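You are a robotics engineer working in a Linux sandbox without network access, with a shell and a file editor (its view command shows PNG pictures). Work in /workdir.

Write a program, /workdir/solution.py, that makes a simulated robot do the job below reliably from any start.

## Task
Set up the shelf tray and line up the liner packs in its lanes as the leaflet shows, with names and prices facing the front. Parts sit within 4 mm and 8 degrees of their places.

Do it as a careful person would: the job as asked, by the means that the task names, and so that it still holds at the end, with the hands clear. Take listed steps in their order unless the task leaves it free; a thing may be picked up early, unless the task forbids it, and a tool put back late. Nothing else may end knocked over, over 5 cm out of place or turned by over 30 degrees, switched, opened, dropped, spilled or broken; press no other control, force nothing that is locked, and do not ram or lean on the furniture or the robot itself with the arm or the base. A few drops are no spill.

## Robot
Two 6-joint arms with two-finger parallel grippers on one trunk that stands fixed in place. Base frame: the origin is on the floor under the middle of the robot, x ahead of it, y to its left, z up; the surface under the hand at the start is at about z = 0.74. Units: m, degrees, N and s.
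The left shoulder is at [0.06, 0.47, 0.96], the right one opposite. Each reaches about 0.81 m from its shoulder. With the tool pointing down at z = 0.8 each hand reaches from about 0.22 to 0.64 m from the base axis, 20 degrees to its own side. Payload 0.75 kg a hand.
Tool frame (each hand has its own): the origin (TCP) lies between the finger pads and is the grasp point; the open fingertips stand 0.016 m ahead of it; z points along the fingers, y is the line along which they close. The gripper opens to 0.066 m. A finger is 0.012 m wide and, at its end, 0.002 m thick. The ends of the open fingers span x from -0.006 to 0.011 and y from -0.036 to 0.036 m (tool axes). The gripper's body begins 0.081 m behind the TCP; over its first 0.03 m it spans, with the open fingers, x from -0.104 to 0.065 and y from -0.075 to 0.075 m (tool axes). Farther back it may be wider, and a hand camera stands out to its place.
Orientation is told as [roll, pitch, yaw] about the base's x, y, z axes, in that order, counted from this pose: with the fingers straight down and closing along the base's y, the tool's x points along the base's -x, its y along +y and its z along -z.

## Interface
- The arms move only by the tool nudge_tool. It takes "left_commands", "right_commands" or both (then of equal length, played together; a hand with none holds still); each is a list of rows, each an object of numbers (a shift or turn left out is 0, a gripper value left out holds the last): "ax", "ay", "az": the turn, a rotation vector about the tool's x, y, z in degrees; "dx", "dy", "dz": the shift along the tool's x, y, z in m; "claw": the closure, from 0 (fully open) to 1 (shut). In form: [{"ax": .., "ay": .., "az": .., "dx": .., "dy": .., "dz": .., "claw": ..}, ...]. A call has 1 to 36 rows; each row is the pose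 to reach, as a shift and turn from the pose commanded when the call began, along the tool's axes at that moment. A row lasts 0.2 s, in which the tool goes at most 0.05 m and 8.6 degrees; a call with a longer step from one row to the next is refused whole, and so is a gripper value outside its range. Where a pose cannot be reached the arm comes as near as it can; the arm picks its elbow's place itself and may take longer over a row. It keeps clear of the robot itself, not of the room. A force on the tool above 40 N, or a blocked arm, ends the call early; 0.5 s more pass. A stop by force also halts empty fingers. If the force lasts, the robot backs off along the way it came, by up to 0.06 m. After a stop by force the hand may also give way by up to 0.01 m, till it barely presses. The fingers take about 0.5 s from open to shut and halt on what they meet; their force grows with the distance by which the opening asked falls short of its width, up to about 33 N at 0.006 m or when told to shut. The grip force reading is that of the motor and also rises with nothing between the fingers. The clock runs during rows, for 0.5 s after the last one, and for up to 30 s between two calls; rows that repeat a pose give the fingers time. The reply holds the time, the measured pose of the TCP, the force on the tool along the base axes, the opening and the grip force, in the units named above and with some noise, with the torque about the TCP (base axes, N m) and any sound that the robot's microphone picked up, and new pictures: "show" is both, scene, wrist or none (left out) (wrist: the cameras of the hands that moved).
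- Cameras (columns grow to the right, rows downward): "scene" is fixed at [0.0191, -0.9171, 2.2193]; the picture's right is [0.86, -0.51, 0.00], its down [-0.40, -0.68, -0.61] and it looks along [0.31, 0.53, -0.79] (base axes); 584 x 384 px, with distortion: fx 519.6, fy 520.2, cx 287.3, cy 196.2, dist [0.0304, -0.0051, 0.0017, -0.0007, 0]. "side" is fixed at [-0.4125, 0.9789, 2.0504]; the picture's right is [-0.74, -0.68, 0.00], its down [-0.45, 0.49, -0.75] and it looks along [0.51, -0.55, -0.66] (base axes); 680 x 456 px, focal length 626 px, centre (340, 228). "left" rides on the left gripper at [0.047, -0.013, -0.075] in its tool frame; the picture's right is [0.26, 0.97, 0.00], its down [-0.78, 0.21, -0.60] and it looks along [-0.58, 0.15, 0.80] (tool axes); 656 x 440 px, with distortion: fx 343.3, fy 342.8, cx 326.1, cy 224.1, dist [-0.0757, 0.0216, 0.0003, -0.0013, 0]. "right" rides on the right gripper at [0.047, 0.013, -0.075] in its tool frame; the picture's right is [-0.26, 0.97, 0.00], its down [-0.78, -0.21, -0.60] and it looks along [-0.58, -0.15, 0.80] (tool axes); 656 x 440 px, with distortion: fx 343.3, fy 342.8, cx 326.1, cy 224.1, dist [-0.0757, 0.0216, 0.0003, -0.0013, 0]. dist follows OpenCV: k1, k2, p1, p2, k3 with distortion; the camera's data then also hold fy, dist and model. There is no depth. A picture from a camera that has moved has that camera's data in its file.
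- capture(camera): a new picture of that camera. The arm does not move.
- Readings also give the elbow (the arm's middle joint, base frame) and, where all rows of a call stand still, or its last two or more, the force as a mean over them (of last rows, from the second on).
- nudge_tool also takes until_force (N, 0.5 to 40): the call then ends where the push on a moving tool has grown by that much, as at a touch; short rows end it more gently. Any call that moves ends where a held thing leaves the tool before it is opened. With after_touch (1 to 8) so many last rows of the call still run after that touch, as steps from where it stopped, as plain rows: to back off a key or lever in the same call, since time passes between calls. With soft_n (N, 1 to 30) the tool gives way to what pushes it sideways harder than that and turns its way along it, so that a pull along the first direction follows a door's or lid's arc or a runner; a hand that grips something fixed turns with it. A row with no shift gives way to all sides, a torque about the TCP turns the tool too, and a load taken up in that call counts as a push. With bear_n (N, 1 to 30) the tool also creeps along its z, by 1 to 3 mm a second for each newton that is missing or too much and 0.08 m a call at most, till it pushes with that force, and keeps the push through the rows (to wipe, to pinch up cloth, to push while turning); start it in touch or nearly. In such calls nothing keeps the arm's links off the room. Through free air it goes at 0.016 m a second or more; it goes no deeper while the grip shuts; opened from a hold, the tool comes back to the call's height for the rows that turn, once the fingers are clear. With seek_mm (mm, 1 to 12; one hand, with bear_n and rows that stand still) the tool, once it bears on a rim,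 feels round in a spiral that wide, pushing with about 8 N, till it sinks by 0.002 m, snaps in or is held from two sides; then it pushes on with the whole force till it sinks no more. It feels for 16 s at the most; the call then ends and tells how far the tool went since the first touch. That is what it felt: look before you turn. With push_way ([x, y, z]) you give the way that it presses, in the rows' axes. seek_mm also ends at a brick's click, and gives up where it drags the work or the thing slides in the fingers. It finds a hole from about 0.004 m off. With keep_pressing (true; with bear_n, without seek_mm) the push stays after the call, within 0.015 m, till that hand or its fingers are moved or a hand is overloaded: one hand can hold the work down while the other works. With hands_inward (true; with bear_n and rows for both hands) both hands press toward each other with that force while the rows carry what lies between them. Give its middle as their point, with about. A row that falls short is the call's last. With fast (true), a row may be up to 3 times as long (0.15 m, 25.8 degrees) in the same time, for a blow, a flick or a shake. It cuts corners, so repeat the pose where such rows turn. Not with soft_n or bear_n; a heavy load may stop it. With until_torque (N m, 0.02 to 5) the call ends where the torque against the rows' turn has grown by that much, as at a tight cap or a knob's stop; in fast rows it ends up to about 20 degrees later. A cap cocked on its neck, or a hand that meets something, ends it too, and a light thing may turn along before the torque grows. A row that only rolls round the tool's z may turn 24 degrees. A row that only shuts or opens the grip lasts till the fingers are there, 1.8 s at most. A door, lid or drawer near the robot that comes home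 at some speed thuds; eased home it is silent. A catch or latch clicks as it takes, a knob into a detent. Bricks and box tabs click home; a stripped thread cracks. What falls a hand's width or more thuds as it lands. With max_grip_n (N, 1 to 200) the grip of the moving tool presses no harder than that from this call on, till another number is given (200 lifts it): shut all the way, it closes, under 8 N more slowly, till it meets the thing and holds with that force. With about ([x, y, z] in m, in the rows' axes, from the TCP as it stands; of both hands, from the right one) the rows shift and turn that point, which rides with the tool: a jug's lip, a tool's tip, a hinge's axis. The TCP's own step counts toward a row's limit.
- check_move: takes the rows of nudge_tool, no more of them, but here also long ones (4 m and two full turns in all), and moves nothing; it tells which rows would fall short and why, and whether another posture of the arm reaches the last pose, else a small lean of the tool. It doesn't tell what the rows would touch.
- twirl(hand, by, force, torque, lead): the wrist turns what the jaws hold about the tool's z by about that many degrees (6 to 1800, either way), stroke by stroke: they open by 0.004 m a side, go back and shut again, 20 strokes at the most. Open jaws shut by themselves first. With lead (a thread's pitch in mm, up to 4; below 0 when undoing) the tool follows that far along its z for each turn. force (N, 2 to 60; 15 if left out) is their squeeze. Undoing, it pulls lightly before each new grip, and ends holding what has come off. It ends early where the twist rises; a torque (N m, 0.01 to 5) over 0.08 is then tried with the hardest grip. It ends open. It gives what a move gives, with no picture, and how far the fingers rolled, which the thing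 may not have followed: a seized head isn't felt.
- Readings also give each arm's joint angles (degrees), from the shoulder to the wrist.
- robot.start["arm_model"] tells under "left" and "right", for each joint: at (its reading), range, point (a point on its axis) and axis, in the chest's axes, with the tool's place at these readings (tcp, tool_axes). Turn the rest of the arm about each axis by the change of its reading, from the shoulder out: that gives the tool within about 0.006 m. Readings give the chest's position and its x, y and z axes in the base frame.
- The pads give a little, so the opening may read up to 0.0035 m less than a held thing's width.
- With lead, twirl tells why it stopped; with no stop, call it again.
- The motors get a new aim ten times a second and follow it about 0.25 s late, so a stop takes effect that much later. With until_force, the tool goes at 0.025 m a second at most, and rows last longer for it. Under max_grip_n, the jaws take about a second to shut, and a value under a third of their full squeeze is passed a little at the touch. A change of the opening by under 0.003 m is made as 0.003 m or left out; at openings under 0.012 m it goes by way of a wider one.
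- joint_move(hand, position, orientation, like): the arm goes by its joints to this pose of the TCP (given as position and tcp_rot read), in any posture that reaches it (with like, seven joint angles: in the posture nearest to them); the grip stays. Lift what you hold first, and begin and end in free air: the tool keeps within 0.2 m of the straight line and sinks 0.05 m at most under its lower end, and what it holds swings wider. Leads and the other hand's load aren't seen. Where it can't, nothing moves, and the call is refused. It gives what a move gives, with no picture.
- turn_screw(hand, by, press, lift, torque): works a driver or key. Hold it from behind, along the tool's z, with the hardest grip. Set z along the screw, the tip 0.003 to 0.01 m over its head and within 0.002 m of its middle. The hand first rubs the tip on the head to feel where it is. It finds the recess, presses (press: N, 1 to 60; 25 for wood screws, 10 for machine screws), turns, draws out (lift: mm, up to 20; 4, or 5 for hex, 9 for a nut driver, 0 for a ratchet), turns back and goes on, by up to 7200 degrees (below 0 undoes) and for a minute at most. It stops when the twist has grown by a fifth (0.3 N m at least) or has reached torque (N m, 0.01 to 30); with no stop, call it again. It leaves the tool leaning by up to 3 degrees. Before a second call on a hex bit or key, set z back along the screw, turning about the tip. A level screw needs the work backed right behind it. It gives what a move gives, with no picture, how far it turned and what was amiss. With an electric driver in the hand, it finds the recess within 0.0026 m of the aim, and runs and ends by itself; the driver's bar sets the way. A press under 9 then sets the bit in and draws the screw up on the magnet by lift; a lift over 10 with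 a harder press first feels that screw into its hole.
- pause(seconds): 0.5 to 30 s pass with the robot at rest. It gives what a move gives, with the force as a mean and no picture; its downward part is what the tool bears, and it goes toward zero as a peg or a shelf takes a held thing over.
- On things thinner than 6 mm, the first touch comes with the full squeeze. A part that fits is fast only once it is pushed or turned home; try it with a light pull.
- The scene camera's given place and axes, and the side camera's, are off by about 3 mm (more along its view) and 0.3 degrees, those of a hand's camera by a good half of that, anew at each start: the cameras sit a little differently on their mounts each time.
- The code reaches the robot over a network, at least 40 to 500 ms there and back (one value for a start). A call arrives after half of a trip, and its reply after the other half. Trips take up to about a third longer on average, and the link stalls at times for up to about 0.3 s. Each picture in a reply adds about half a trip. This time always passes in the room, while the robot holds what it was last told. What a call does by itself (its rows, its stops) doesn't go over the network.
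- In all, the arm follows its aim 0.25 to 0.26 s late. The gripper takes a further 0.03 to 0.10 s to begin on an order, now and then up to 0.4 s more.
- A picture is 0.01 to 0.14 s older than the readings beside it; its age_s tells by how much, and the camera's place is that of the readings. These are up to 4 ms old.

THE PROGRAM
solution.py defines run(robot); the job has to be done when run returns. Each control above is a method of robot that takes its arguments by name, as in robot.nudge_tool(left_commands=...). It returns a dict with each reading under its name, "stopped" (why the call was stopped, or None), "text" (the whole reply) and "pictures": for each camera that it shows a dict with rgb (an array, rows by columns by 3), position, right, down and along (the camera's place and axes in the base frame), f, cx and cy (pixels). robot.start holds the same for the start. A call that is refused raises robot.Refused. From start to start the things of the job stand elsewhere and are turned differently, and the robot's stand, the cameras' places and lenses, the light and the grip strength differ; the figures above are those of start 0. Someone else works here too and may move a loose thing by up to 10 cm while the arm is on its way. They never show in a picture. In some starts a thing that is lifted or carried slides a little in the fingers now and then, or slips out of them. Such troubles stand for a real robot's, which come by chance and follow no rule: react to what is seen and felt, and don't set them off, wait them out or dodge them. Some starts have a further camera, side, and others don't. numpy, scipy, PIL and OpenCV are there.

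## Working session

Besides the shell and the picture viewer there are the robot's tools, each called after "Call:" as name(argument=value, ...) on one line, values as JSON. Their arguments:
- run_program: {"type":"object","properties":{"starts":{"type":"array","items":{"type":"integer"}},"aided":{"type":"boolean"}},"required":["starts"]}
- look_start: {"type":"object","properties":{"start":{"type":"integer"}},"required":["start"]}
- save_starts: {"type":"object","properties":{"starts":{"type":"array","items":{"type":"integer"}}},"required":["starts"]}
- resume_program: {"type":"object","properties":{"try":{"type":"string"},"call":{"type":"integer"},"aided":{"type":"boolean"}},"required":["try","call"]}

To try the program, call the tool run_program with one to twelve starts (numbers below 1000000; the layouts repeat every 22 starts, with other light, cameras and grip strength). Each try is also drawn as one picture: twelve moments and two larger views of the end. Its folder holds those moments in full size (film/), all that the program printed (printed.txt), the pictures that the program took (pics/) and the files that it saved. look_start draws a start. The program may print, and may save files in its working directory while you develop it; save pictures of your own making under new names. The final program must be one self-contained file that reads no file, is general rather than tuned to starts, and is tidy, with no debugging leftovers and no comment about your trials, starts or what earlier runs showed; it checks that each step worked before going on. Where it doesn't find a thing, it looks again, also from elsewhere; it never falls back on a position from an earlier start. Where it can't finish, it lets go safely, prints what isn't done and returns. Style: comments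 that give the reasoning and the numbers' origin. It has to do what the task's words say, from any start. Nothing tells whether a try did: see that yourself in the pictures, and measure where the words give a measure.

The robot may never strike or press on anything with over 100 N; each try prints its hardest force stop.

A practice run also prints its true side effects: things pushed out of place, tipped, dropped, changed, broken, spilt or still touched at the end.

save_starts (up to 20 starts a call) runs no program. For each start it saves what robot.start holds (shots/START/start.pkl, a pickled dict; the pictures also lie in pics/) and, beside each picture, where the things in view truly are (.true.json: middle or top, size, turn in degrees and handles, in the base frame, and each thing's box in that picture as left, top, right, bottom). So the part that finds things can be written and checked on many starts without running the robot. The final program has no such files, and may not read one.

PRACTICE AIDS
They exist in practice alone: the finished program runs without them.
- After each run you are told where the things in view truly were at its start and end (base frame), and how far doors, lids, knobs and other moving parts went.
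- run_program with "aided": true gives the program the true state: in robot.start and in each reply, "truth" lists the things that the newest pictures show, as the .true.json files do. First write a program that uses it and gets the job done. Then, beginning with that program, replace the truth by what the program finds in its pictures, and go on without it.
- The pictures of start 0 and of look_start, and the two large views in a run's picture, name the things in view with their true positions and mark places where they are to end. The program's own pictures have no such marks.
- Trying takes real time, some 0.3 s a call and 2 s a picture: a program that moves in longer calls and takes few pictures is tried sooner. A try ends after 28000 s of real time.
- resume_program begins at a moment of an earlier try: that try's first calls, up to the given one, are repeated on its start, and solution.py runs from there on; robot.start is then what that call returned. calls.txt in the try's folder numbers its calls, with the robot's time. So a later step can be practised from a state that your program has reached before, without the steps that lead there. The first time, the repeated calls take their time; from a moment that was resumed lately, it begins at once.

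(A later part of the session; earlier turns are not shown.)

```bash
cd /workdir && cat src/d_fit.py src/e_find.py
```

```text
# ---------------------------------------------------------------- fitting shapes to pictures

def camera_pose(picture):
    axes = np.array([picture["right"], picture["down"], picture["along"]], float).T
    return pose(Rotation.from_matrix(axes).as_matrix(), picture["position"])


class View:
    """A picture with its lens and the frame of its camera."""

    def __init__(self, picture, frame=None):
        self.frame = frame or Frame(camera_pose(picture))
        self.f = np.array([picture["f"], picture.get("fy", picture["f"])], float)
        self.centre = np.array([picture["cx"], picture["cy"]], float)
        self.dist = np.array(picture.get("dist", np.zeros(5)), float)
        self.rgb = cv2.GaussianBlur(np.asarray(picture["rgb"], np.float32), (0, 0), 0.7)
        self.free = np.ones(self.rgb.shape[:2], bool)

    def eye(self):
        return self.frame.world()[:3, 3]

    def pixels(self, local):
        depth = np.maximum(local[..., 2], 1e-3)
        x, y = local[..., 0] / depth, local[..., 1] / depth
        k1, k2, p1, p2, k3 = self.dist
        r2 = np.minimum(x * x + y * y, 2)       # the lens polynomial only holds inside the picture
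        radial = 1 + r2 * (k1 + r2 * (k2 + r2 * k3))
        u = x * radial + 2 * p1 * x * y + p2 * (r2 + 2 * x * x)
        v = y * radial + 2 * p2 * x * y + p1 * (r2 + 2 * y * y)
        return np.stack([u, v], -1) * self.f + self.centre

    def project(self, points):
        return self.pixels(apply(inv(self.frame.world()), points))

    def rays(self, uv):
        K = np.array([[self.f[0], 0, self.centre[0]], [0, self.f[1], self.centre[1]], [0, 0, 1]])
        xy = cv2.undistortPoints(np.asarray(uv, float).reshape(-1, 1, 2), K, self.dist).reshape(-1, 2)
        return np.c_[xy, np.ones(len(xy))] @ self.frame.world()[:3, :3].T

    def shows(self, uv, margin=3):
        h, w = self.free.shape
        u, v = uv[..., 0], uv[..., 1]
        inside = (u > margin) & (u < w - 1 - margin) & (v > margin) & (v < h - 1 - margin)
        return inside & self.free[np.clip(v, 0, h - 1).astype(int), np.clip(u, 0, w - 1).astype(int)]

    def sees(self, points, things):
        """Which of the points are in the picture and not behind one of the things."""
        return self.shows(self.project(points)) & (cast(things, self.eye(), points - self.eye())[0] > 0.99)

    def colours(self, things, pitch):
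        """The colour that the things give to every pitch-th pixel, or -1."""
        h, w = self.free.shape
        grid = np.stack(np.meshgrid(np.arange(pitch // 2, w, pitch), np.arange(pitch // 2, h, pitch)), -1)
        return cast(things, self.eye(), self.rays(grid))[1].reshape(grid.shape[:2])

    def hide(self, things, margin=6):
        """Leaves the pixels of these things out of all measurements."""
        hit = (self.colours(things, 4) >= 0).astype(np.uint8)
        hit = cv2.resize(hit, self.free.shape[::-1], interpolation=cv2.INTER_NEAREST)
        self.free &= cv2.dilate(hit, np.ones((2 * margin + 1,) * 2)) == 0


def sample(image, uv):
    uv = uv.astype(np.float32)
    return cv2.remap(image, uv[..., 0], uv[..., 1], cv2.INTER_LINEAR, borderMode=cv2.BORDER_REPLICATE)


def evolve(score, first, later, rounds):
    """A random search for the best of six standard normal numbers; score(candidates, round) rates many at once."""
    random = np.random.default_rng(0)
    candidates = random.normal(size=(first, 6))
    candidates[0] = 0
    for k in range(rounds):
        best = candidates[np.argsort(0.5 * (candidates ** 2).sum(1) - score(candidates, k))[:30]]
        # New candidates lie round the best ones, scattered as these differ among themselves.
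        a, b, c = (best[random.integers(n, size=later)] for n in (15, 30, 30))
        candidates = np.r_[best, a + 0.5 * (b - c) + random.normal(size=a.shape) * 0.1 * 0.78 ** k]
    return best[0]


class Outline:
    """Points on the visible outlines of some things, with the change of colour expected across them."""

    def __init__(self, view, things, scene):
        self.view, self.things = view, things
        found = [self.silhouette(i) for i in range(len(things))]
        self.thing, self.local, along, outward, own = (np.concatenate(column) for column in zip(*found))
        if not len(own):
            return
        points = self.points()
        uv = view.project(points)
        tangent = view.project(points + 1e-4 * along) - uv
        normal = unit(tangent[:, ::-1] * (1, -1) + 1e-12)
        normal *= np.sign(((view.project(points + 1e-4 * outward) - uv) * normal).sum(1))[:, None]
        depth = apply(inv(view.frame.world()), points)[:, 2]
        # One ray just inside the outline tells that it is visible, two outside what lies behind it.
        rays = view.rays(np.concatenate([uv + k * normal for k in (-0.3, 1.0, 2.5)]))
        distance, colour = (a.reshape(3, -1) for a in cast(scene, view.eye(), rays))
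        keep = ((colour[0] == own) & (np.abs(distance[0] - depth) < 0.01 + 0.03 * depth) & (colour[1] >= 0)
                & (colour[1] == colour[2]) & (distance[1] > depth - 0.006) & CONTRAST[own, colour[1]].any(1))
        self.thing, self.local, self.normal = self.thing[keep], self.local[keep], normal[keep]
        self.contrast = CONTRAST[own, colour[1]][keep]

    def silhouette(self, i, spacing=4):
        shape, T = self.things[i].shape, self.things[i].world()
        to_camera = inv(self.view.frame.world()) @ T
        sight = inv(to_camera)[:3, 3] - shape.a
        edges = np.nonzero(((sight * shape.n1).sum(1) > 0) != ((sight * shape.n2).sum(1) > 0))[0]
        run = shape.b - shape.a
        counts = (np.linalg.norm(run[edges], axis=1) / (0.7 * MM)).astype(int) + 1
        e, n = np.repeat(edges, counts), np.repeat(counts, counts)
        along = (np.arange(len(e)) - np.repeat(np.cumsum(counts) - counts, counts) + 0.5) / n
        local = shape.a[e] + along[:, None] * run[e]
        seen = apply(to_camera, local)
        uv = self.view.pixels(seen)
        length = np.linalg.norm(self.view.pixels(apply(to_camera, local + run[e] / n[:, None])) - uv, axis=1)
        length = np.minimum(length, spacing) * (self.view.shows(uv) & (seen[:, 2] > 0.02))
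        pick = np.nonzero(np.diff(np.cumsum(length) // spacing, prepend=0))[0]
        e = e[pick]
        return (np.full(len(e), i), local[pick], unit(run[e]) @ T[:3, :3].T,
                (shape.n1[e] + shape.n2[e]) @ T[:3, :3].T, shape.colour[shape.solid[e]])

    def points(self):
        T = np.array([thing.world() for thing in self.things])[self.thing]
        return np.einsum("nij,nj->ni", T[:, :3, :3], self.local) + T[:, :3, 3]

    def linearise(self, frame):
        """The points' pixels, and their change (n, 2, 6) with a small step of a frame."""
        points, T = self.points(), frame.world()
        uv = self.view.project(points)
        by_shift = np.stack([(self.view.project(points + 1e-6 * e) - uv) / 1e-6 for e in np.eye(3)], -1)
        by_turn = np.cross((points - T[:3, 3])[:, None], by_shift)
        sign = -1 if self.view.frame.within(frame) and not self.things[0].within(frame) else 1
        return uv, sign * np.concatenate([by_shift @ T[:3, :3], by_turn @ T[:3, :3]], -1)

    def measure(self, reach):
        """Finds the edge that goes with each point, up to reach pixels off, and how clear it is (0 to 1)."""
        uv = self.view.project(self.points())
        offsets = np.arange(-reach - 1, reach + 1.01, 0.5)
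        line = uv[:, None] + offsets[:, None] * self.normal[:, None]
        rgb, way = sample(self.view.rgb, line), unit(self.contrast)[:, None]
        # The ratio of colours picks the edge in any light; their difference places it without bias.
        ratio = (np.log((rgb[:, 4:] + 10) / (rgb[:, :-4] + 10)) * way).sum(2) * self.view.shows(line[:, 2:-2], 1)
        slope = ((rgb[:, 4:] - rgb[:, :-4]) / (rgb[:, -1:] + 10) * way).sum(2)
        offsets, rows = offsets[2:-2], np.arange(len(uv))
        j = (ratio * np.exp(-0.5 * (offsets / reach) ** 2)).argmax(1)
        for _ in range(2):
            j = np.clip(j, 1, len(offsets) - 2)
            j = j - 1 + np.argmax([slope[rows, j + k] for k in (-1, 0, 1)], 0)
        peak = (j > 0) & (j < len(offsets) - 1)
        j = np.clip(j, 1, len(offsets) - 2)
        a, b, c = (slope[rows, j + k] for k in (-1, 0, 1))
        offset = offsets[j] + 0.5 * np.clip(0.5 * (a - c) / np.minimum(a - 2 * b + c, -1e-8), -1, 1)
        self.edge = uv + offset[:, None] * self.normal
        strength = ratio[rows, j] / np.linalg.norm(self.contrast, axis=1)
        self.clarity = np.clip(4 * strength, 0, 1) * peak * (ratio[rows, j] > 0.05)

    def misfit(self):
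        return ((self.view.project(self.points()) - self.edge) * self.normal).sum(1)


class Fit:
    """Moves a frame, within its prior covariance, so that the things' outlines lie on the picture's edges.

    The frame is that of the things or of the camera. It is put back unless the fit is good: share is the part
    of the outline that lies on an edge, count the number of such points.
    """

    def __init__(self, view, things, scene, frame, prior, least=0.6):
        self.view, self.frame, self.start = view, frame, frame.T
        self.root, self.covariance = np.linalg.cholesky(prior), prior
        self.share = self.count = 0
        slack = 1.75 if COLOUR_NAMES.index("black") in things[0].shape.colour else 1     # glossy black edges wander
        for reach in (None, 5, 3.5, 2.5, 2):
            if reach in (None, 5, 2.5):
                self.outline = Outline(view, things, scene)
            if len(self.outline.thing) < 10:
                break
            self.refine(reach * slack) if reach else self.search()
        else:
            on_edge = (np.abs(self.outline.misfit()) < 1.2 * slack) & (self.outline.clarity > 0.3)
            self.share, self.count = on_edge.mean(), on_edge.sum()
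        self.moved = difference(self.start, frame.T)
        enough = 12 if things[0].shape.half.max() < 0.03 else 20        # tickets are small
        self.good = self.share >= least and self.count >= enough
        if not self.good:
            frame.T = self.start

    def search(self):
        """Scores random poses from the whole prior, on ever sharper pictures."""
        uv, J = self.outline.linearise(self.frame)
        k = np.unique(np.linspace(0, len(uv) - 1, 250).astype(int))
        uv, J, contrast, normal = uv[k], J[k] @ self.root, self.outline.contrast[k], self.outline.normal[k]
        way = contrast / (contrast ** 2).sum(1)[:, None]
        weights = np.c_[way * normal[:, :1], way * normal[:, 1:]].astype(np.float32)
        scatter = np.sqrt(6 * np.mean(J ** 2))
        logs, (h, w) = np.log(self.view.rgb + 10), self.view.free.shape

        def score(candidates, k):
            blur = max(min(scatter / 4, 6) * 0.78 ** k, 1.3)
            image = cv2.GaussianBlur(logs, (0, 0), blur)
            gradient = np.dstack([cv2.Sobel(image, -1, 1, 0), cv2.Sobel(image, -1, 0, 1)]) * self.view.free[..., None]
            gradient[[0, -1]] = gradient[:, [0, -1]] = 0
            u = np.clip(uv[:, 0] + candidates @ J[:, 0].T + 0.5, 0, w - 1).astype(int)
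            v = np.clip(uv[:, 1] + candidates @ J[:, 1].T + 0.5, 0, h - 1).astype(int)
            # Sobel's gain is 8; a blurred edge of the expected contrast has the slope 0.4 / blur.
            match = np.einsum("pnc,nc->pn", gradient[v, u], weights) * (blur / 3.2)
            return np.clip(match, -0.15, 0.6).sum(1)

        if scatter > 1.5:
            self.frame.T = self.start @ step(self.root @ evolve(score, 3000 if scatter > 10 else 800, 600, 8))

    def refine(self, reach):
        outline = self.outline
        outline.measure(reach)
        for _ in range(4):
            uv, J = outline.linearise(self.frame)
            J, r = np.einsum("ni,nik->nk", outline.normal, J) @ self.root, ((uv - outline.edge) * outline.normal).sum(1)
            # Neighbouring points err alike, so each counts as if it were half the reach off.
            w = outline.clarity / (1 + (r / (0.3 * reach)) ** 2) ** 2 / (0.5 * reach) ** 2
            left = np.linalg.inv(np.eye(6) + J.T @ (J * w[:, None]))
            slope = np.linalg.solve(self.root, difference(self.start, self.frame.T)) + J.T @ (w * r)
            self.frame.T = self.frame.T @ step(-self.root @ left @ slope)
        self.covariance = self.root @ left @ self.root.T


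def fit_print(view, pack, scene, prior, least_seen=0.6):
    """Moves a pack so that the print on its top matches the picture. Returns the correlation, or 0 if poor."""
    root, start, others = np.linalg.cholesky(prior), pack.world(), [t for t in scene if t is not pack]
    to_camera = inv(view.frame.world()) @ start
    pixels_per_mm = view.f[0] * MM / np.linalg.norm(apply(to_camera, pack.height * Z))

    def matcher(blur, pitch, at, channel, waves_only=False):
        points, rgb = (a.reshape(-1, 3) for a in pack_print(pack.kind, blur, pitch))
        seen = view.sees(apply(start @ step(root @ at), points), others)
        if seen.mean() < least_seen * (0.5 if waves_only else 1):
            return None
        points, expected = points[seen], channel(rgb[seen])
        image = channel(cv2.GaussianBlur(view.rgb, (0, 0), 0.8 * blur * pixels_per_mm))
        # Light falls unevenly on the dome: plain slopes are taken out of both picture and print.
        across = points[:, 1:2] == np.unique(points[:, 1]) if waves_only else np.c_[np.ones(len(points)), points[:, 1]]
        slopes = np.linalg.qr(np.c_[across, points[:, 0]])[0]
        # Behind the waves nothing is printed lighter than the film, so what is lighter there is a highlight.
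        lettered = points[:, 1] > -9 * MM
        film = lettered & (expected >= np.median(expected[lettered]))
        expected = unit(expected - slopes @ (slopes.T @ expected))

        def compare(candidates):
            x = candidates @ root.T
            moved = points @ Rotation.from_rotvec(x[:, 3:]).as_matrix().transpose(0, 2, 1) + x[:, None, :3]
            values = sample(image, view.pixels(apply(to_camera, moved))).astype(float)
            values[:, lettered] = np.minimum(values[:, lettered], np.median(values[:, film], 1, keepdims=True))
            return unit(values - values @ slopes @ slopes.T + 1e-9), expected
        return compare

    # Hue tells the print from other edges; green, which is sharper, then places it.
    by_hue = matcher(2.0, 3.0, np.zeros(6), lambda rgb: -tint(pack.kind, rgb))
    if not by_hue:
        return 0
    found = evolve(lambda candidates, _: 200 * np.dot(*by_hue(candidates)), 800, 200, 8)
    by_green = matcher(1.2, 1.5, found, lambda rgb: rgb[..., 1])
    if not by_green:
        return 0

    def residuals(candidates):
        values, expected = by_green(candidates)
        return np.c_[30 * (values - expected * (values @ expected)[:, None]), 0.25 * candidates]

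    def slopes(z):
        return (residuals(z + 0.03 * np.eye(6)) - residuals(z - 0.03 * np.eye(6))).T / 0.06

    # The loss discounts highlights on the film.
    found = least_squares(lambda z: residuals(z[None])[0], found, slopes, loss="soft_l1", f_scale=0.3, max_nfev=15).x
    # A straight coloured edge can match the stripes of the print, but not what varies along them.
    by_waves = matcher(1.2, 1.5, found, lambda rgb: -tint(pack.kind, rgb), waves_only=True)
    if not by_waves:
        return 0
    hue, green, waves = (np.dot(*compare(found[None]))[0] for compare in (by_hue, by_green, by_waves))
    if hue + green < 1.24 or waves < 0.35:
        return 0
    pack.put(start @ step(root @ found), pack.parent)
    return (hue + green + waves) / 3


# ---------------------------------------------------------------- finding things without a guess

def ground(centre, half, pitch, z):
    """A level grid of points; columns run along x and rows along y."""
    x, y = np.meshgrid(*(c + np.arange(-h, h, pitch) for c, h in zip(centre, half)))
    return np.dstack([x, y, np.full(x.shape, z)])


def sweep(image, template, grid, yaws, least, faint=0.25):
    """Places in a picture from above where a template matches, best first: (correlation, pose on the mat)."""
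    (h, w), found = image.shape[:2], []
    size, image, middle = int(np.hypot(h, w)), image - np.median(image, (0, 1)), (np.array(template.shape[1::-1]) - 1) / 2
    # Some grain is added, so that patterns as faint as that share of the template's don't match.
    grain = np.random.default_rng(0).normal(0, faint * template.std((0, 1)), (size, size) + image.shape[2:])
    for yaw in yaws:
        M = cv2.getRotationMatrix2D((w / 2, h / 2), float(yaw), 1)
        M[:, 2] += (size - w) / 2, (size - h) / 2
        turned = cv2.warpAffine(image, M, (size, size)) + grain
        match = cv2.matchTemplate(turned.astype(np.float32), template.astype(np.float32), cv2.TM_CCOEFF_NORMED)
        for v, u in zip(*np.nonzero((match > least) & (match == cv2.dilate(match, np.ones((9, 9)))))):
            column, row = cv2.invertAffineTransform(M) @ np.r_[(u, v) + middle, 1]
            x, y, _ = grid[0, 0] + column * (grid[0, 1] - grid[0, 0]) + row * (grid[1, 0] - grid[0, 0])
            found.append((match[v, u], flat(x, y, MAT_TOP, yaw)))
    return sorted(found, key=lambda f: -f[0])


def find_tray(view, tray, scene, tilt=0.01):
    """Looks for the empty tray and moves it there. It faces the robot, so 30 degrees either way will do.

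    The camera may be tilted by about that many degrees more than is known.
    """
    pitch = 4 * MM
    model = ground((0, 0), (0.162, 0.118), pitch / 2, 0)
    colour = tray.shape.cast(5 * Z, model.reshape(-1, 3) - 5 * Z)[1].reshape(model.shape[:2])
    template = LOG_COLOURS[np.where(colour < 0, COLOUR_NAMES.index("mat"), colour), 2]
    template = cv2.resize(cv2.GaussianBlur(template, (0, 0), 1.5), None, fx=0.5, fy=0.5, interpolation=cv2.INTER_AREA)
    grid = ground((0.55, 0), (0.4, 0.6), pitch, MAT_TOP + FLOOR * MM)
    image = np.log(sample(view.rgb[..., 2], view.project(grid)) + 10)
    for _, tray.T in sweep(image, template, grid, range(-30, 31, 3), 0.45)[:12]:
        if Fit(view, [tray], scene, tray, spread((6, 6, 0.1 + 3 * tilt), (tilt, tilt, 2))).good:
            # The tray is level, so any tilt is the camera's and is taken out about that.
            T = pose(turn(np.cross(tray.T[:3, 2], Z), 1 / DEG), view.eye()) @ shift(*-view.eye()) @ tray.T
            tray.T = flat(*T[:2, 3], MAT_TOP, yaw_of(T))
            return True
    return False


def align_tray(view, tray, mat, others):
    """Shifts the tray, by up to 12 mm, to where the white patches between its front rails match the picture.

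    A full tray shows little else, and outlines alone can lock onto the light and dark stripes along the rails.
    """
    points = apply(tray.T, box(np.arange(-156, -119, 1.5), range(-100, 101, 3), (FLOOR,)))
    points = points[view.sees(points, others)]
    colours = cast([tray, mat], view.eye(), points - view.eye())[1]
    if min(np.sum(colours == COLOUR_NAMES.index(name)) for name in ("white", "rail")) < 50:     # hidden by the fence
        return
    expected = np.exp(LOG_COLOURS[colours])
    shifts = box(np.arange(-12, 12.1, 0.5), range(-4, 5), (0,)) @ tray.T[:3, :3].T
    seen = sample(view.rgb, view.project(points + shifts[:, None]))
    seen = (seen - seen.mean(1, keepdims=True)).reshape(len(shifts), -1)
    match = unit(seen + 1e-9) @ unit((expected - expected.mean(0)).ravel())
    if match.max() > 0.68:      # the light top edges of fence and tickets pass for a patch by up to 0.65
        tray.T = shift(*shifts[match.argmax()]) @ tray.T


ON_MAT = spread((3, 3, 0.3), (0.1, 0.1, 4))


def find_packs(view, scene):
    """Packs whose top is seen steeply enough that it can't be taken for the front, which has the same print."""
    z = MAT_TOP + 60 * MM
    radius = min(view.eye()[2] - z, 0.25)
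    grid = ground(view.eye(), (radius + 0.04,) * 2, 1.5 * MM, z)
    uv, candidates, packs = view.project(grid), [], []
    for kind in PRINTS:
        image = tint(kind, sample(view.rgb, uv)) * view.shows(uv)
        template = tint(kind, pack_print(kind, 1.3, 1.5)[1])
        for match, T in sweep(image, template, grid, np.arange(0, 360, 7.5), 0.6)[:30]:
            candidates.append((match, Part(kind, T @ shift(y=1 * MM))))     # the print's middle is 1 mm ahead
    for _, pack in sorted(candidates, key=lambda c: -c[0]):
        top = apply(pack.T, box((-20, 0, 20), (-15, 0, 15), (60,)))
        known = np.mean(cast(packs, view.eye(), top - view.eye())[1] >= 0) > 0.6
        rosy = np.median(tint("rose pack", sample(view.rgb, view.project(top)[None]))) > 0.3
        if (not known and rosy == (pack.kind == "rose pack") and np.linalg.norm((pack.T[:3, 3] - view.eye())[:2]) < radius
                and fit_print(view, pack, scene, ON_MAT, least_seen=0.9) > 0.72):
            packs.append(pack)
    return packs


def support(scene, point):
    """The height and the colour of the tray's floor, the mat or the table, whichever is under a point."""
    tray, mat = (np.abs(apply(inv(thing.world()), point)[:2]) for thing in scene[:2])
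    if (tray < (0.146, 0.102)).all():
        return MAT_TOP + FLOOR * MM, "white"
    return (MAT_TOP, "mat") if (mat < (0.17, 0.43)).all() else (MAT_TOP - 8 * MM, "table")


def edges(rgb, pitch):
    """What changes within a few mm in a picture from above, capped: shade drops out, and highlights count little."""
    fine, coarse = (cv2.GaussianBlur(np.log(rgb + 10), (0, 0), blur * MM / pitch) for blur in (1.2, 4))
    return np.clip(fine - coarse, -0.15, 0.15)


def match_pack(view, pack, scene, radius, least, rests=None):
    """Moves a pack that may have fallen over to where its upper face and the ground round that match a steep view.

    It is sought within a radius: in these rests at any yaw, else as it is. Returns whether a match was that good.
    """
    yaws, pitch = np.arange(0, 360, 6), 2 * MM
    if rests is None:
        rests, yaws, pitch = [pack.rest()], pack.yaw() + np.arange(-14, 15, 2), 1 * MM
    others = [thing for thing in scene if isinstance(thing, Part) and thing is not pack]
    found, (x, y) = [], np.meshgrid(np.arange(-41.75, 42, 0.5), np.arange(-35.75, 36, 0.5))
    z, behind = support(scene, pack.middle())
    for rest in rests:
        half = np.abs(RESTS[rest]) @ pack.size / 2
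        inside = (np.abs(x) < min(half[0] / MM, 35)) & (np.abs(y) < half[1] / MM - 0.5)     # the ends taper
        template = edges(np.where(inside[..., None], pack_face(pack.kind, rest, x, y), COLOURS[behind]), 0.5 * MM)
        template = cv2.resize(template, None, fx=0.5 * MM / pitch, fy=0.5 * MM / pitch, interpolation=cv2.INTER_AREA)
        grid = ground(pack.middle(), (radius + 0.055,) * 2, pitch, z + 2 * half[2])
        uv, rays = view.project(grid), grid.reshape(-1, 3) - view.eye()
        free = view.shows(uv) & (cast(others, view.eye(), rays)[1] < 0).reshape(uv.shape[:2])
        for match, T in sweep(edges(sample(view.rgb, uv), pitch) * free[..., None], template, grid, yaws, least, 0.8):
            if all(np.linalg.norm(T[:2, 3] - other.middle()[:2]) > 45 * MM for other in others if other.is_pack):
                # A bare end fits part of any face, so a face counts the more, the more there is on it.
                found.append((match * template.std() ** 0.5, pack.resting(shift(z=z - MAT_TOP) @ T, rest)))
                break
    if found:
        pack.put(max(found, key=lambda f: f[0])[1], pack.parent)
    return bool(found)


def shows_price(view, ticket):
    """Whether a ticket's -y face is in view and has a price on it: dark between blank margins of the right hue."""
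    T = ticket.world()
    price, *margins = (sample(view.rgb, view.project(apply(T, box(x, (-1.5,), range(18, 25))))[None]).mean((0, 1))
                       for x in (range(-10, 11), range(-22, -18), range(19, 23)))
    # The digits take the middle down to about 0.6 of the darker margin; on the blank back it stays over 0.9.
    return (unit(apply(inv(T), view.eye()))[1] < -0.15 and price.sum() < 0.8 * np.sum(margins, 1).min()
            and (tint("rose pack", np.mean(margins, 0)) > 0.3) == (ticket.kind == "rose ticket"))


def likeness(view, scene):
    """For each colour of the plates, a picture that is high where pixels differ from the mat in that direction."""
    logs = np.log(view.rgb + 10)
    on_mat = view.colours(scene, 8) == COLOUR_NAMES.index("mat")
    red, green, blue = np.moveaxis(logs - np.median(logs[4::8, 4::8][on_mat | (on_mat.sum() < 20)], 0), 2, 0)
    coloured = 1.5 * np.maximum(np.hypot(red - green, blue - green) - 0.12, 0)
    # Wood is yellower than the mat by 0.3 and redder by 0.2, which mustn't count.
    return {"teal": np.maximum(green - red, 0), "yellow": np.maximum(green - blue, 0.3),
            "rose": np.maximum(red - green, 0.2), "black": np.maximum(-green - coloured, 0), "plain": green - coloured}


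def face_is(view, plate, like):
    """Whether a plate's face has its colour all over. Seen edge on, a black one mirrors the mat and doesn't pass."""
    uv = view.project(apply(plate.world(), box(np.linspace(-0.45, 0.45, 10) * plate.length / MM, (0,),
                                               np.array([0.5, 0.7, 0.9]) * plate.height / MM)))
    return np.mean((sample(like, uv[None])[0] > 0.35) | ~view.shows(uv)) > 0.8


def find_plates(view, scene, kinds):
    """Upright plates and tickets: a thin strip of ground above which all is in their colour, from foot to top."""
    plates, images = [], likeness(view, scene)
    grid = ground(view.eye(), (0.36, 0.36), 2 * MM, MAT_TOP)
    for kind in sorted(kinds, key=lambda kind: KINDS[kind][3] in ("black", "plain")):       # hues are surer than greys
        length, _, height, colour = KINDS[kind]
        image = cv2.dilate(images[colour].astype(np.float32), np.ones((3, 3)))
        heights = (height,) if colour == "plain" else (12, 0.7 * height, height)
        pixels = [view.project(grid + z * MM * Z) for z in heights]
        seen = np.all([view.shows(uv) for uv in pixels], 0)
        foot = np.min([sample(image, uv) for uv in pixels], 0)
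        strips = cv2.morphologyEx(foot, cv2.MORPH_TOPHAT, np.ones((11, 11))) * seen
        for level in (0.45, 0.3, 0.15):
            count, pieces = cv2.connectedComponents((strips > level).astype(np.uint8))
            for k in np.nonzero(np.bincount(pieces.ravel(), minlength=count)[1:] > 0.4 * length)[0] + 1:
                plate = fit_strip(view, kind, grid[pieces == k][:, :2], scene + plates)
                if plate and (shows_price(view, plate) if kind.endswith("ticket") else face_is(view, plate, images[colour])):
                    plates.append(plate)
    return plates


def fit_strip(view, kind, points, scene):
    """The plate that stands on a strip of ground, if its outline is there in the picture. Its -y faces the camera."""
    length = KINDS[kind][0]
    along = np.linalg.eigh(np.cov(points.T))[1][:, 1]
    offsets = (points - points.mean(0)) @ np.array([along, along[::-1] * (-1, 1)]).T
    seen, width = np.ptp(offsets, axis=0) / MM
    middle = points.mean(0) + along * (offsets[:, 0].min() + offsets[:, 0].max()) / 2
    along *= np.sign(along[::-1] * (-1, 1) @ (middle - view.eye()[:2]))
    plate = Part(kind, flat(*middle, MAT_TOP, np.arctan2(*along[::-1]) / DEG))
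    known = scene[:1] + [thing for thing in scene if isinstance(thing, Part)]       # the tray comes first
    if not (0.65 * length < seen < length + 25 and width < 22) or clearance([plate], known) < 2 * MM:
        return None
    prior = spread((3 + abs(length - seen) / 2, 2 + width / 4, 0.2), (1, 0.1, 400 / seen))
    fit = Fit(view, [plate], scene + [plate], plate, prior, least=0.75)
    return plate if fit.good and fit.covariance[0, 0] < (2 * MM) ** 2 and clearance([plate], known) > 2 * MM else None
```

```bash
cd /workdir && cat src/f_arm.py
```

```text
# ---------------------------------------------------------------- the arms

# The arms' build, as in robot.start["arm_model"]. Joint angles (degrees) are counted alike for both arms.
SHOULDER = np.array([0.06, 0.47, 0.96])
UPPER, FORE, HAND, BEND = 0.30594, 0.3, 0.1997, 11.31
FLANGE = np.array([[0.0, 0, 1], [0, 1, 0], [-1, 0, 0]])
# Inside the joints' ranges. An elbow straighter than 39 degrees turns the joints' friction into a force reading
# near the 40 N stop, and a wrist straighter than 18 is close to its singular pose.
LOW = np.array([-120, -70, 39, -110, 18, -165])
HIGH = np.array([120, 66, 140, 110, 118, 165])
SLACK = np.array([8, 4, 8, 8, 7, 8])    # how far a move that was planned inside these limits may still pass them
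LIFT = 85 * MM          # carries a part's underside over the tallest one, the 70 mm back plate
# Spread of what the readings don't know: joint zeros (degrees), the shoulder's place (m) and lean (degrees),
# sag of joints 2 to 5 (degrees per N m), lengths of upper arm and forearm, and the fingers' place (m).
UNKNOWN = np.r_[[2.5] * 6, [7 * MM] * 3, [0.3] * 2, [0.3] * 4, [1.5 * MM] * 5]
RANDOM = np.random.default_rng(0)


class Stuck(Exception):
    """A step that can't be done."""


def chain(side, q, stretch=(0, 0)):
    """The poses of upper arm, forearm and tool; the links run along their x."""
    upper = pose(turn(Z, q[0]) @ turn(Y, q[1] + BEND - 90), SHOULDER * (1, side, 1))
    fore = upper @ pose(turn(Y, q[2] - BEND), (UPPER + stretch[0]) * X)
    wrist = pose(turn(X, q[3]) @ turn(Y, q[4]) @ turn(X, q[5]) @ FLANGE, (FORE + stretch[1]) * X)
    return upper, fore, fore @ wrist @ shift(z=HAND)


def solve(side, T):
    """Joint angles for one tool pose or an array of them; out of reach, the elbow comes out straight."""
    x, y, z = (T[..., :3, k] for k in range(3))
    w = T[..., :3, 3] - HAND * z - SHOULDER * (1, side, 1)
    swing, d = np.arctan2(w[..., 1], w[..., 0]), np.linalg.norm(w, axis=-1)
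    bend = np.arccos(np.clip((d * d - UPPER ** 2 - FORE ** 2) / (2 * UPPER * FORE), -1, 1))
    lean = np.arccos(w[..., 2] / d) - np.arctan2(FORE * np.sin(bend), UPPER + FORE * np.cos(bend))
    ahead = np.stack([np.sin(lean + bend) * np.cos(swing), np.sin(lean + bend) * np.sin(swing), np.cos(lean + bend)], -1)
    across = np.stack([-np.sin(swing), np.cos(swing), 0 * swing], -1)
    q = [swing, lean - BEND * DEG, bend + BEND * DEG,
         np.arctan2((across * z).sum(-1), (np.cross(across, ahead) * z).sum(-1)),
         np.arccos(np.clip((ahead * z).sum(-1), -1, 1)), np.arctan2((ahead * y).sum(-1), -(ahead * x).sum(-1))]
    return np.stack(q, -1) / DEG


def levers(side, q):
    """How far out the elbow, the wrist and the tool's direction bear on joints 2 to 5 under gravity."""
    upper, fore, tool = chain(side, q)
    axes = np.array([upper[:3, 1], upper[:3, 1], fore[:3, 0], fore[:3, :3] @ turn(X, q[3])[:, 1]])
    return axes @ np.cross(Z, [UPPER * upper[:3, 0], FORE * fore[:3, 0], tool[:3, 2]]).T


def true_pose(side, q, errors):
    zero, place, lean, sag, stretch, tip = np.split(errors, [6, 9, 11, 15, 17])
    # Torque (N m) from about 1 kg each of upper arm, forearm and hand.
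    torque = (levers(side, q) * [(24, 14, 0.8), (0, 14, 0.8), (0, 0, 0.8), (0, 0, 0.8)]).sum(1)
    shoulder = shift(*SHOULDER * (1, side, 1))
    stand = shoulder @ pose(turn(np.r_[lean, 0], 1), place) @ inv(shoulder)
    return stand @ chain(side, q + zero + np.r_[0, sag * torque, 0], stretch)[2] @ shift(*tip)


def play(side, q):
    """Where each joint comes to rest from its command: the middle, and how far it trails that either way.

    Gravity sets the middle and friction the trail, which grows with the shoulder's load (fitted to slow sweeps).
    """
    arms = levers(side, q)
    load = arms[0] @ (1, 0.75, 0.07) - 0.4
    return (np.array([0, 1.33 + 3.2 * load, 0.45, 0.5 * arms[2, 2], -0.08 + 0.6 * arms[3, 2], 0]),
            np.array([0.16, 1.15 + 1.9 * load, 0.43, 0.17, 0.28, 0.18]))


class Arm:
    """An arm that is steered by where its tool truly is."""

    def __init__(self, robot, name):
        self.robot, self.name, self.side = robot, name, 1 if name == "left" else -1
        self.shoulder = SHOULDER * (1, self.side, 1)
        self.errors, self.doubt = np.zeros(len(UNKNOWN)), np.diag(UNKNOWN ** 2)
        self.tool, self.mount = Frame(np.eye(4)), camera_mount(self.side)
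        self.bias = np.zeros((2, 6))        # what play() misses of the middle and of the trail
        self.drag = np.zeros(6)             # how far a load holds the joints back
        self.other, self.claw, self.stop = None, 0.0, None
        self.whim = 0       # chance in the choice of poses, so that a step that failed is tried another way
        self.held, self.origin = None, None     # the part in the fingers, and where it stood
        self.read(robot.start)
        self.command, self.command_known = self.q, False
        self.lens = self.view(robot.start["pictures"][name])
        # The place given with a picture is that of the readings, but for a fixed shift in the base frame.
        given = camera_pose(robot.start["pictures"][name])
        self.camera_shift = given[:3, 3] - (chain(self.side, self.q)[2] @ self.mount)[:3, 3]

    def read(self, reply):
        for arm in filter(None, (self, self.other)):
            R = Rotation.from_euler("xyz", reply[arm.name + "_tcp_rot"], degrees=True).as_matrix() @ DOWN
            arm.gap = reply[arm.name + "_finger_gap"]
            arm.read_pose(pose(R, reply[arm.name + "_position"]))

    def read_pose(self, T):
        self.q = solve(self.side, T)
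        self.tool.T = self.pose_at(self.q)

    def pose_at(self, q):
        return true_pose(self.side, q, self.errors)

    def joints(self, T):
        """The joint readings at which the tool truly has this pose."""
        aim = shift(*-self.errors[6:9]) @ T
        for _ in range(4):
            q = solve(self.side, aim) - self.errors[:6]
            aim = T @ inv(self.pose_at(q)) @ aim
        return q

    def strain(self, T):
        """A cost for each of an array of tool poses: low with room to spare, infinite beyond the limits."""
        q = solve(self.side, shift(*-self.errors[6:9]) @ T) - self.errors[:6]
        room = np.minimum(q - LOW, HIGH - q)
        cost = 2 * (np.maximum(1 - room / (10, 6, 14, 20, 15, 25), 0) ** 2).sum(-1)
        # The wrist keeps off the trunk, and the hand's body off the robot's stand (check_move: x 0.175, z 0.86).
        wrist = T[..., :3, 3] - HAND * T[..., :3, 2]
        x, _, z = np.moveaxis(T[..., :3, :3] @ box((-115, 65), (-75, 75), (-125, -81)).T + T[..., :3, 3:], -2, 0)
        clear = (np.hypot(wrist[..., 0], wrist[..., 1]) > 0.22) & ((x > 0.185) | (z > 0.885)).all(-1)
        return np.where((room.min(-1) > 0) & clear, cost + self.whim * RANDOM.random(cost.shape), np.inf)

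    def hand(self, T=None, gap=None):
        """The hand as things, now or at another pose: both fingertips, both knuckles, the body."""
        tool, gap = Frame(self.tool.T if T is None else T), self.gap if gap is None else gap
        fingers = [Frame(shift(y=s * gap / 2), tool, FINGERS[s][k]) for k in (0, 1) for s in (-1, 1)]
        return fingers + [Frame(np.eye(4), tool, BODY)]

    def limbs(self, q=None):
        """The whole arm as things, with what it holds."""
        q = self.q if q is None else q
        T = self.pose_at(q)
        things = self.hand(T) + [Frame(link, None, LINK) for link in chain(self.side, q)[:2]]
        return things + ([Frame(T @ self.held.T, None, self.held.shape)] if self.held else [])

    # ------------------------------------------------------------ seeing

    def picture(self):
        """A new picture. Its camera data update the pose, since the wrist creeps a little after a move."""
        picture = self.robot.capture(camera=self.name)["pictures"][self.name]
        self.read_pose(shift(*-self.camera_shift) @ camera_pose(picture) @ inv(camera_mount(self.side)))
        return picture

    def view(self, picture=None):
        view = View(picture or self.picture(), Frame(self.mount, Frame(self.tool.T)))
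        view.hide(self.hand()[:4])
        return view

    def fit_mount(self, pictures):
        """Finds the camera's place on the hand from the open fingers, which stay sharp in the pictures' mean."""
        mean = dict(pictures[0], rgb=np.mean([p["rgb"] for p in pictures], 0))
        view, hand = View(mean, Frame(camera_mount(self.side))), self.hand(np.eye(4), OPEN)
        view.hide([Frame(finger.T, None, Shape([(finger.shape.corners[:8], "robot")])) for finger in hand[2:4]])
        backdrop = Frame(np.eye(4), None, Shape([(box((-3e3, 3e3), (-3e3, 3e3), (500, 510)), "mat")], 9.0))
        good = Fit(view, hand[:2], hand[:2] + [backdrop], view.frame, spread(1.4, 0.12), least=0.5).good
        self.mount = view.frame.T
        return good

    def learn(self, picture, q, tray, scene):
        """Improves the estimate of the arm's errors from a picture of the tray (a Kalman filter's step)."""
        self.tool.T = T = self.pose_at(q)
        view = self.view(picture)
        G = np.array([difference(T, true_pose(self.side, q, self.errors + 1e-3 * e)) / (1e-3 * e.sum())
                      for e in np.diag(UNKNOWN)]).T
        prior = G @ self.doubt @ G.T + spread(0.2, 0.04)
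        fit = Fit(view, [tray], scene, view.frame.parent, prior, least=0.7)
        good = fit.good and fit.count > 120
        if good:
            gain = self.doubt @ G.T @ np.linalg.inv(prior)
            change = gain @ fit.moved
            self.errors = self.errors + change
            # A twentieth of the change stays in doubt, as the step is only linear.
            self.doubt = self.doubt - gain @ (prior - fit.covariance) @ gain.T + np.diag((change / 20) ** 2)
        self.tool.T = self.pose_at(self.q)
        return good

    # ------------------------------------------------------------ moving

    def jump(self, q):
        """Moves by joint_move, after which the commanded pose is known exactly. For free air only."""
        T = chain(self.side, q)[2]
        angles = Rotation.from_matrix(T[:3, :3] @ DOWN).as_euler("xyz", degrees=True)
        like = np.insert(q * (-self.side, 1, 1, -self.side, 1, -self.side), 2, 0)
        reply = self.robot.joint_move(hand=self.name, position=T[:3, 3].tolist(), orientation=angles.tolist(),
                                      like=like.tolist())
        self.read(reply)
        self.command, self.command_known = (self.q, False) if reply["stopped"] else (q, True)

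    def send(self, commands, **options):
        """Plays joint commands as rows of nudge_tool. Returns whether all of them ran."""
        rows, at = [], self.command
        for command in commands:
            x = difference(chain(self.side, at)[2], chain(self.side, command)[2])
            n = int(max(np.linalg.norm(x[:3]) / 0.04, np.linalg.norm(x[3:]) / (7.5 * DEG))) + 1     # a row's limits
            rows += list(np.linspace(at, command, n + 1)[1:])
            at = command
        for first in range(0, len(rows), 36):
            start, part = chain(self.side, self.command)[2], rows[first:first + 36]
            steps = [difference(start, chain(self.side, q)[2]) / (1, 1, 1, DEG, DEG, DEG) for q in part]
            plain = [dict(zip(("dx", "dy", "dz", "ax", "ay", "az"), x.tolist()), claw=self.claw) for x in steps]
            reply = self.robot.nudge_tool(**{self.name + "_commands": plain}, **options)
            self.read(reply)
            self.command, self.stop = part[-1], reply["stopped"]
            if self.stop:       # the next rows count from where the tool has come to rest
                self.command, self.command_known = self.q, False
                return False
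            if any("out of reach" in key for key in reply):
                self.command, self.command_known = self.q - play(self.side, self.q)[0], False
                raise Stuck(f"the {self.name} arm falls short")
        return True

    def follow(self, path, learn=True):
        """Leads the joints through these readings, each commanded beyond its aim by the play of its direction."""
        moves = np.abs(path - self.q).max(0) > (0.05, 0.08, 0.1, 0.15, 0.15, 0.15)      # else not worth a move
        q, commands = self.q, []
        for aim in np.where(moves, path, self.q):
            way = np.sign(aim - q)
            middle, trail = play(self.side, aim)
            middle = middle + self.drag + self.bias[0]
            lag = middle - way * (trail + self.bias[1])
            commands += [aim - lag] if commands else [q - lag, aim - lag]       # takes up the play before moving
            q = aim
        # The last row puts each command in the middle of its play, where the joint neither creeps nor is jogged.
        if not self.send(commands + commands[-1:] * 2 + [q - middle]):
            return False
        if learn:       # slowly, since most of a single miss is chance
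            self.bias += 0.07 * np.clip(self.q - q, -0.4, 0.4) * [np.abs(way), -way]
        return True

    def line(self, T, pace=15 * MM, learn=True):
        """Moves the tool straight to a pose, by pace a row."""
        start, x = self.tool.T, difference(self.tool.T, T)
        n = int(max(np.linalg.norm(x[:3]) / pace, np.linalg.norm(x[3:]) / (5 * DEG))) + 1
        path = np.array([self.joints(start @ step(x * (k + 1) / n)) for k in range(n)])
        if (np.minimum(path - LOW, HIGH - path) < np.minimum(np.minimum(self.q - LOW, HIGH - self.q) - 1, -SLACK)).any():
            raise Stuck(f"the {self.name} arm doesn't reach")
        return self.follow(path, learn)

    def miss(self, T, points):
        """How far points that ride with the tool (tool axes) are from where they would be with the tool at T."""
        return apply(self.tool.T, points) - apply(T, points)

    def settle(self, T, points, within, pace=15 * MM):
        """Moves to a pose in free air and corrects until the points are within that distance, seen from above."""
        for _ in range(5):
            self.line(T, pace)
            miss = self.miss(T, points)
            blocked = self.stop or miss[:, 2].max() > 9 * MM       # free moves end up to 6 mm high
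            if blocked or (np.linalg.norm(miss[:, :2], axis=1).max() < within and np.abs(miss[:, 2]).max() < 2 * within):
                break
        return not self.stop and np.linalg.norm(miss, axis=1).max() < 4 * within

    def lift(self, up):
        """Raises the tool by that much."""
        try:
            self.line(shift(z=up) @ self.tool.T)
        except Stuck:       # at full stretch the hand only rises if it also comes back
            self.line(shift(*up * (Z + unit(self.shoulder - self.tool.T[:3, 3]) / 4)) @ self.tool.T)

    def rise(self):
        """Lifts the fingertips, and what they hold, until they are over all parts."""
        for _ in range(4):      # friction in the joints can stop a move
            lowest = min(apply(thing.world(), thing.shape.corners)[:, 2].min()
                         for thing in filter(None, self.hand()[:2] + [self.held]))
            if lowest > MAT_TOP + LIFT - 10 * MM:
                return
            self.lift(MAT_TOP + LIFT - lowest)
        raise Stuck(f"the {self.name} hand doesn't come up")

    def grips(self, span):
        """Whether the opening fits a part of that size: a 3 mm plate reads 1.9 mm, and empty fingers 0."""
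        return max(span - 9 * MM, 0.8 * MM) < self.gap < span + 5.5 * MM

    def open_to(self, gap):
        self.claw = float(np.clip(1 - gap / OPEN, 0, 1))
        self.send([self.command] * 2)

    def shut(self, force):
        self.claw = 1.0
        self.send([self.command] * 4, max_grip_n=force)
```

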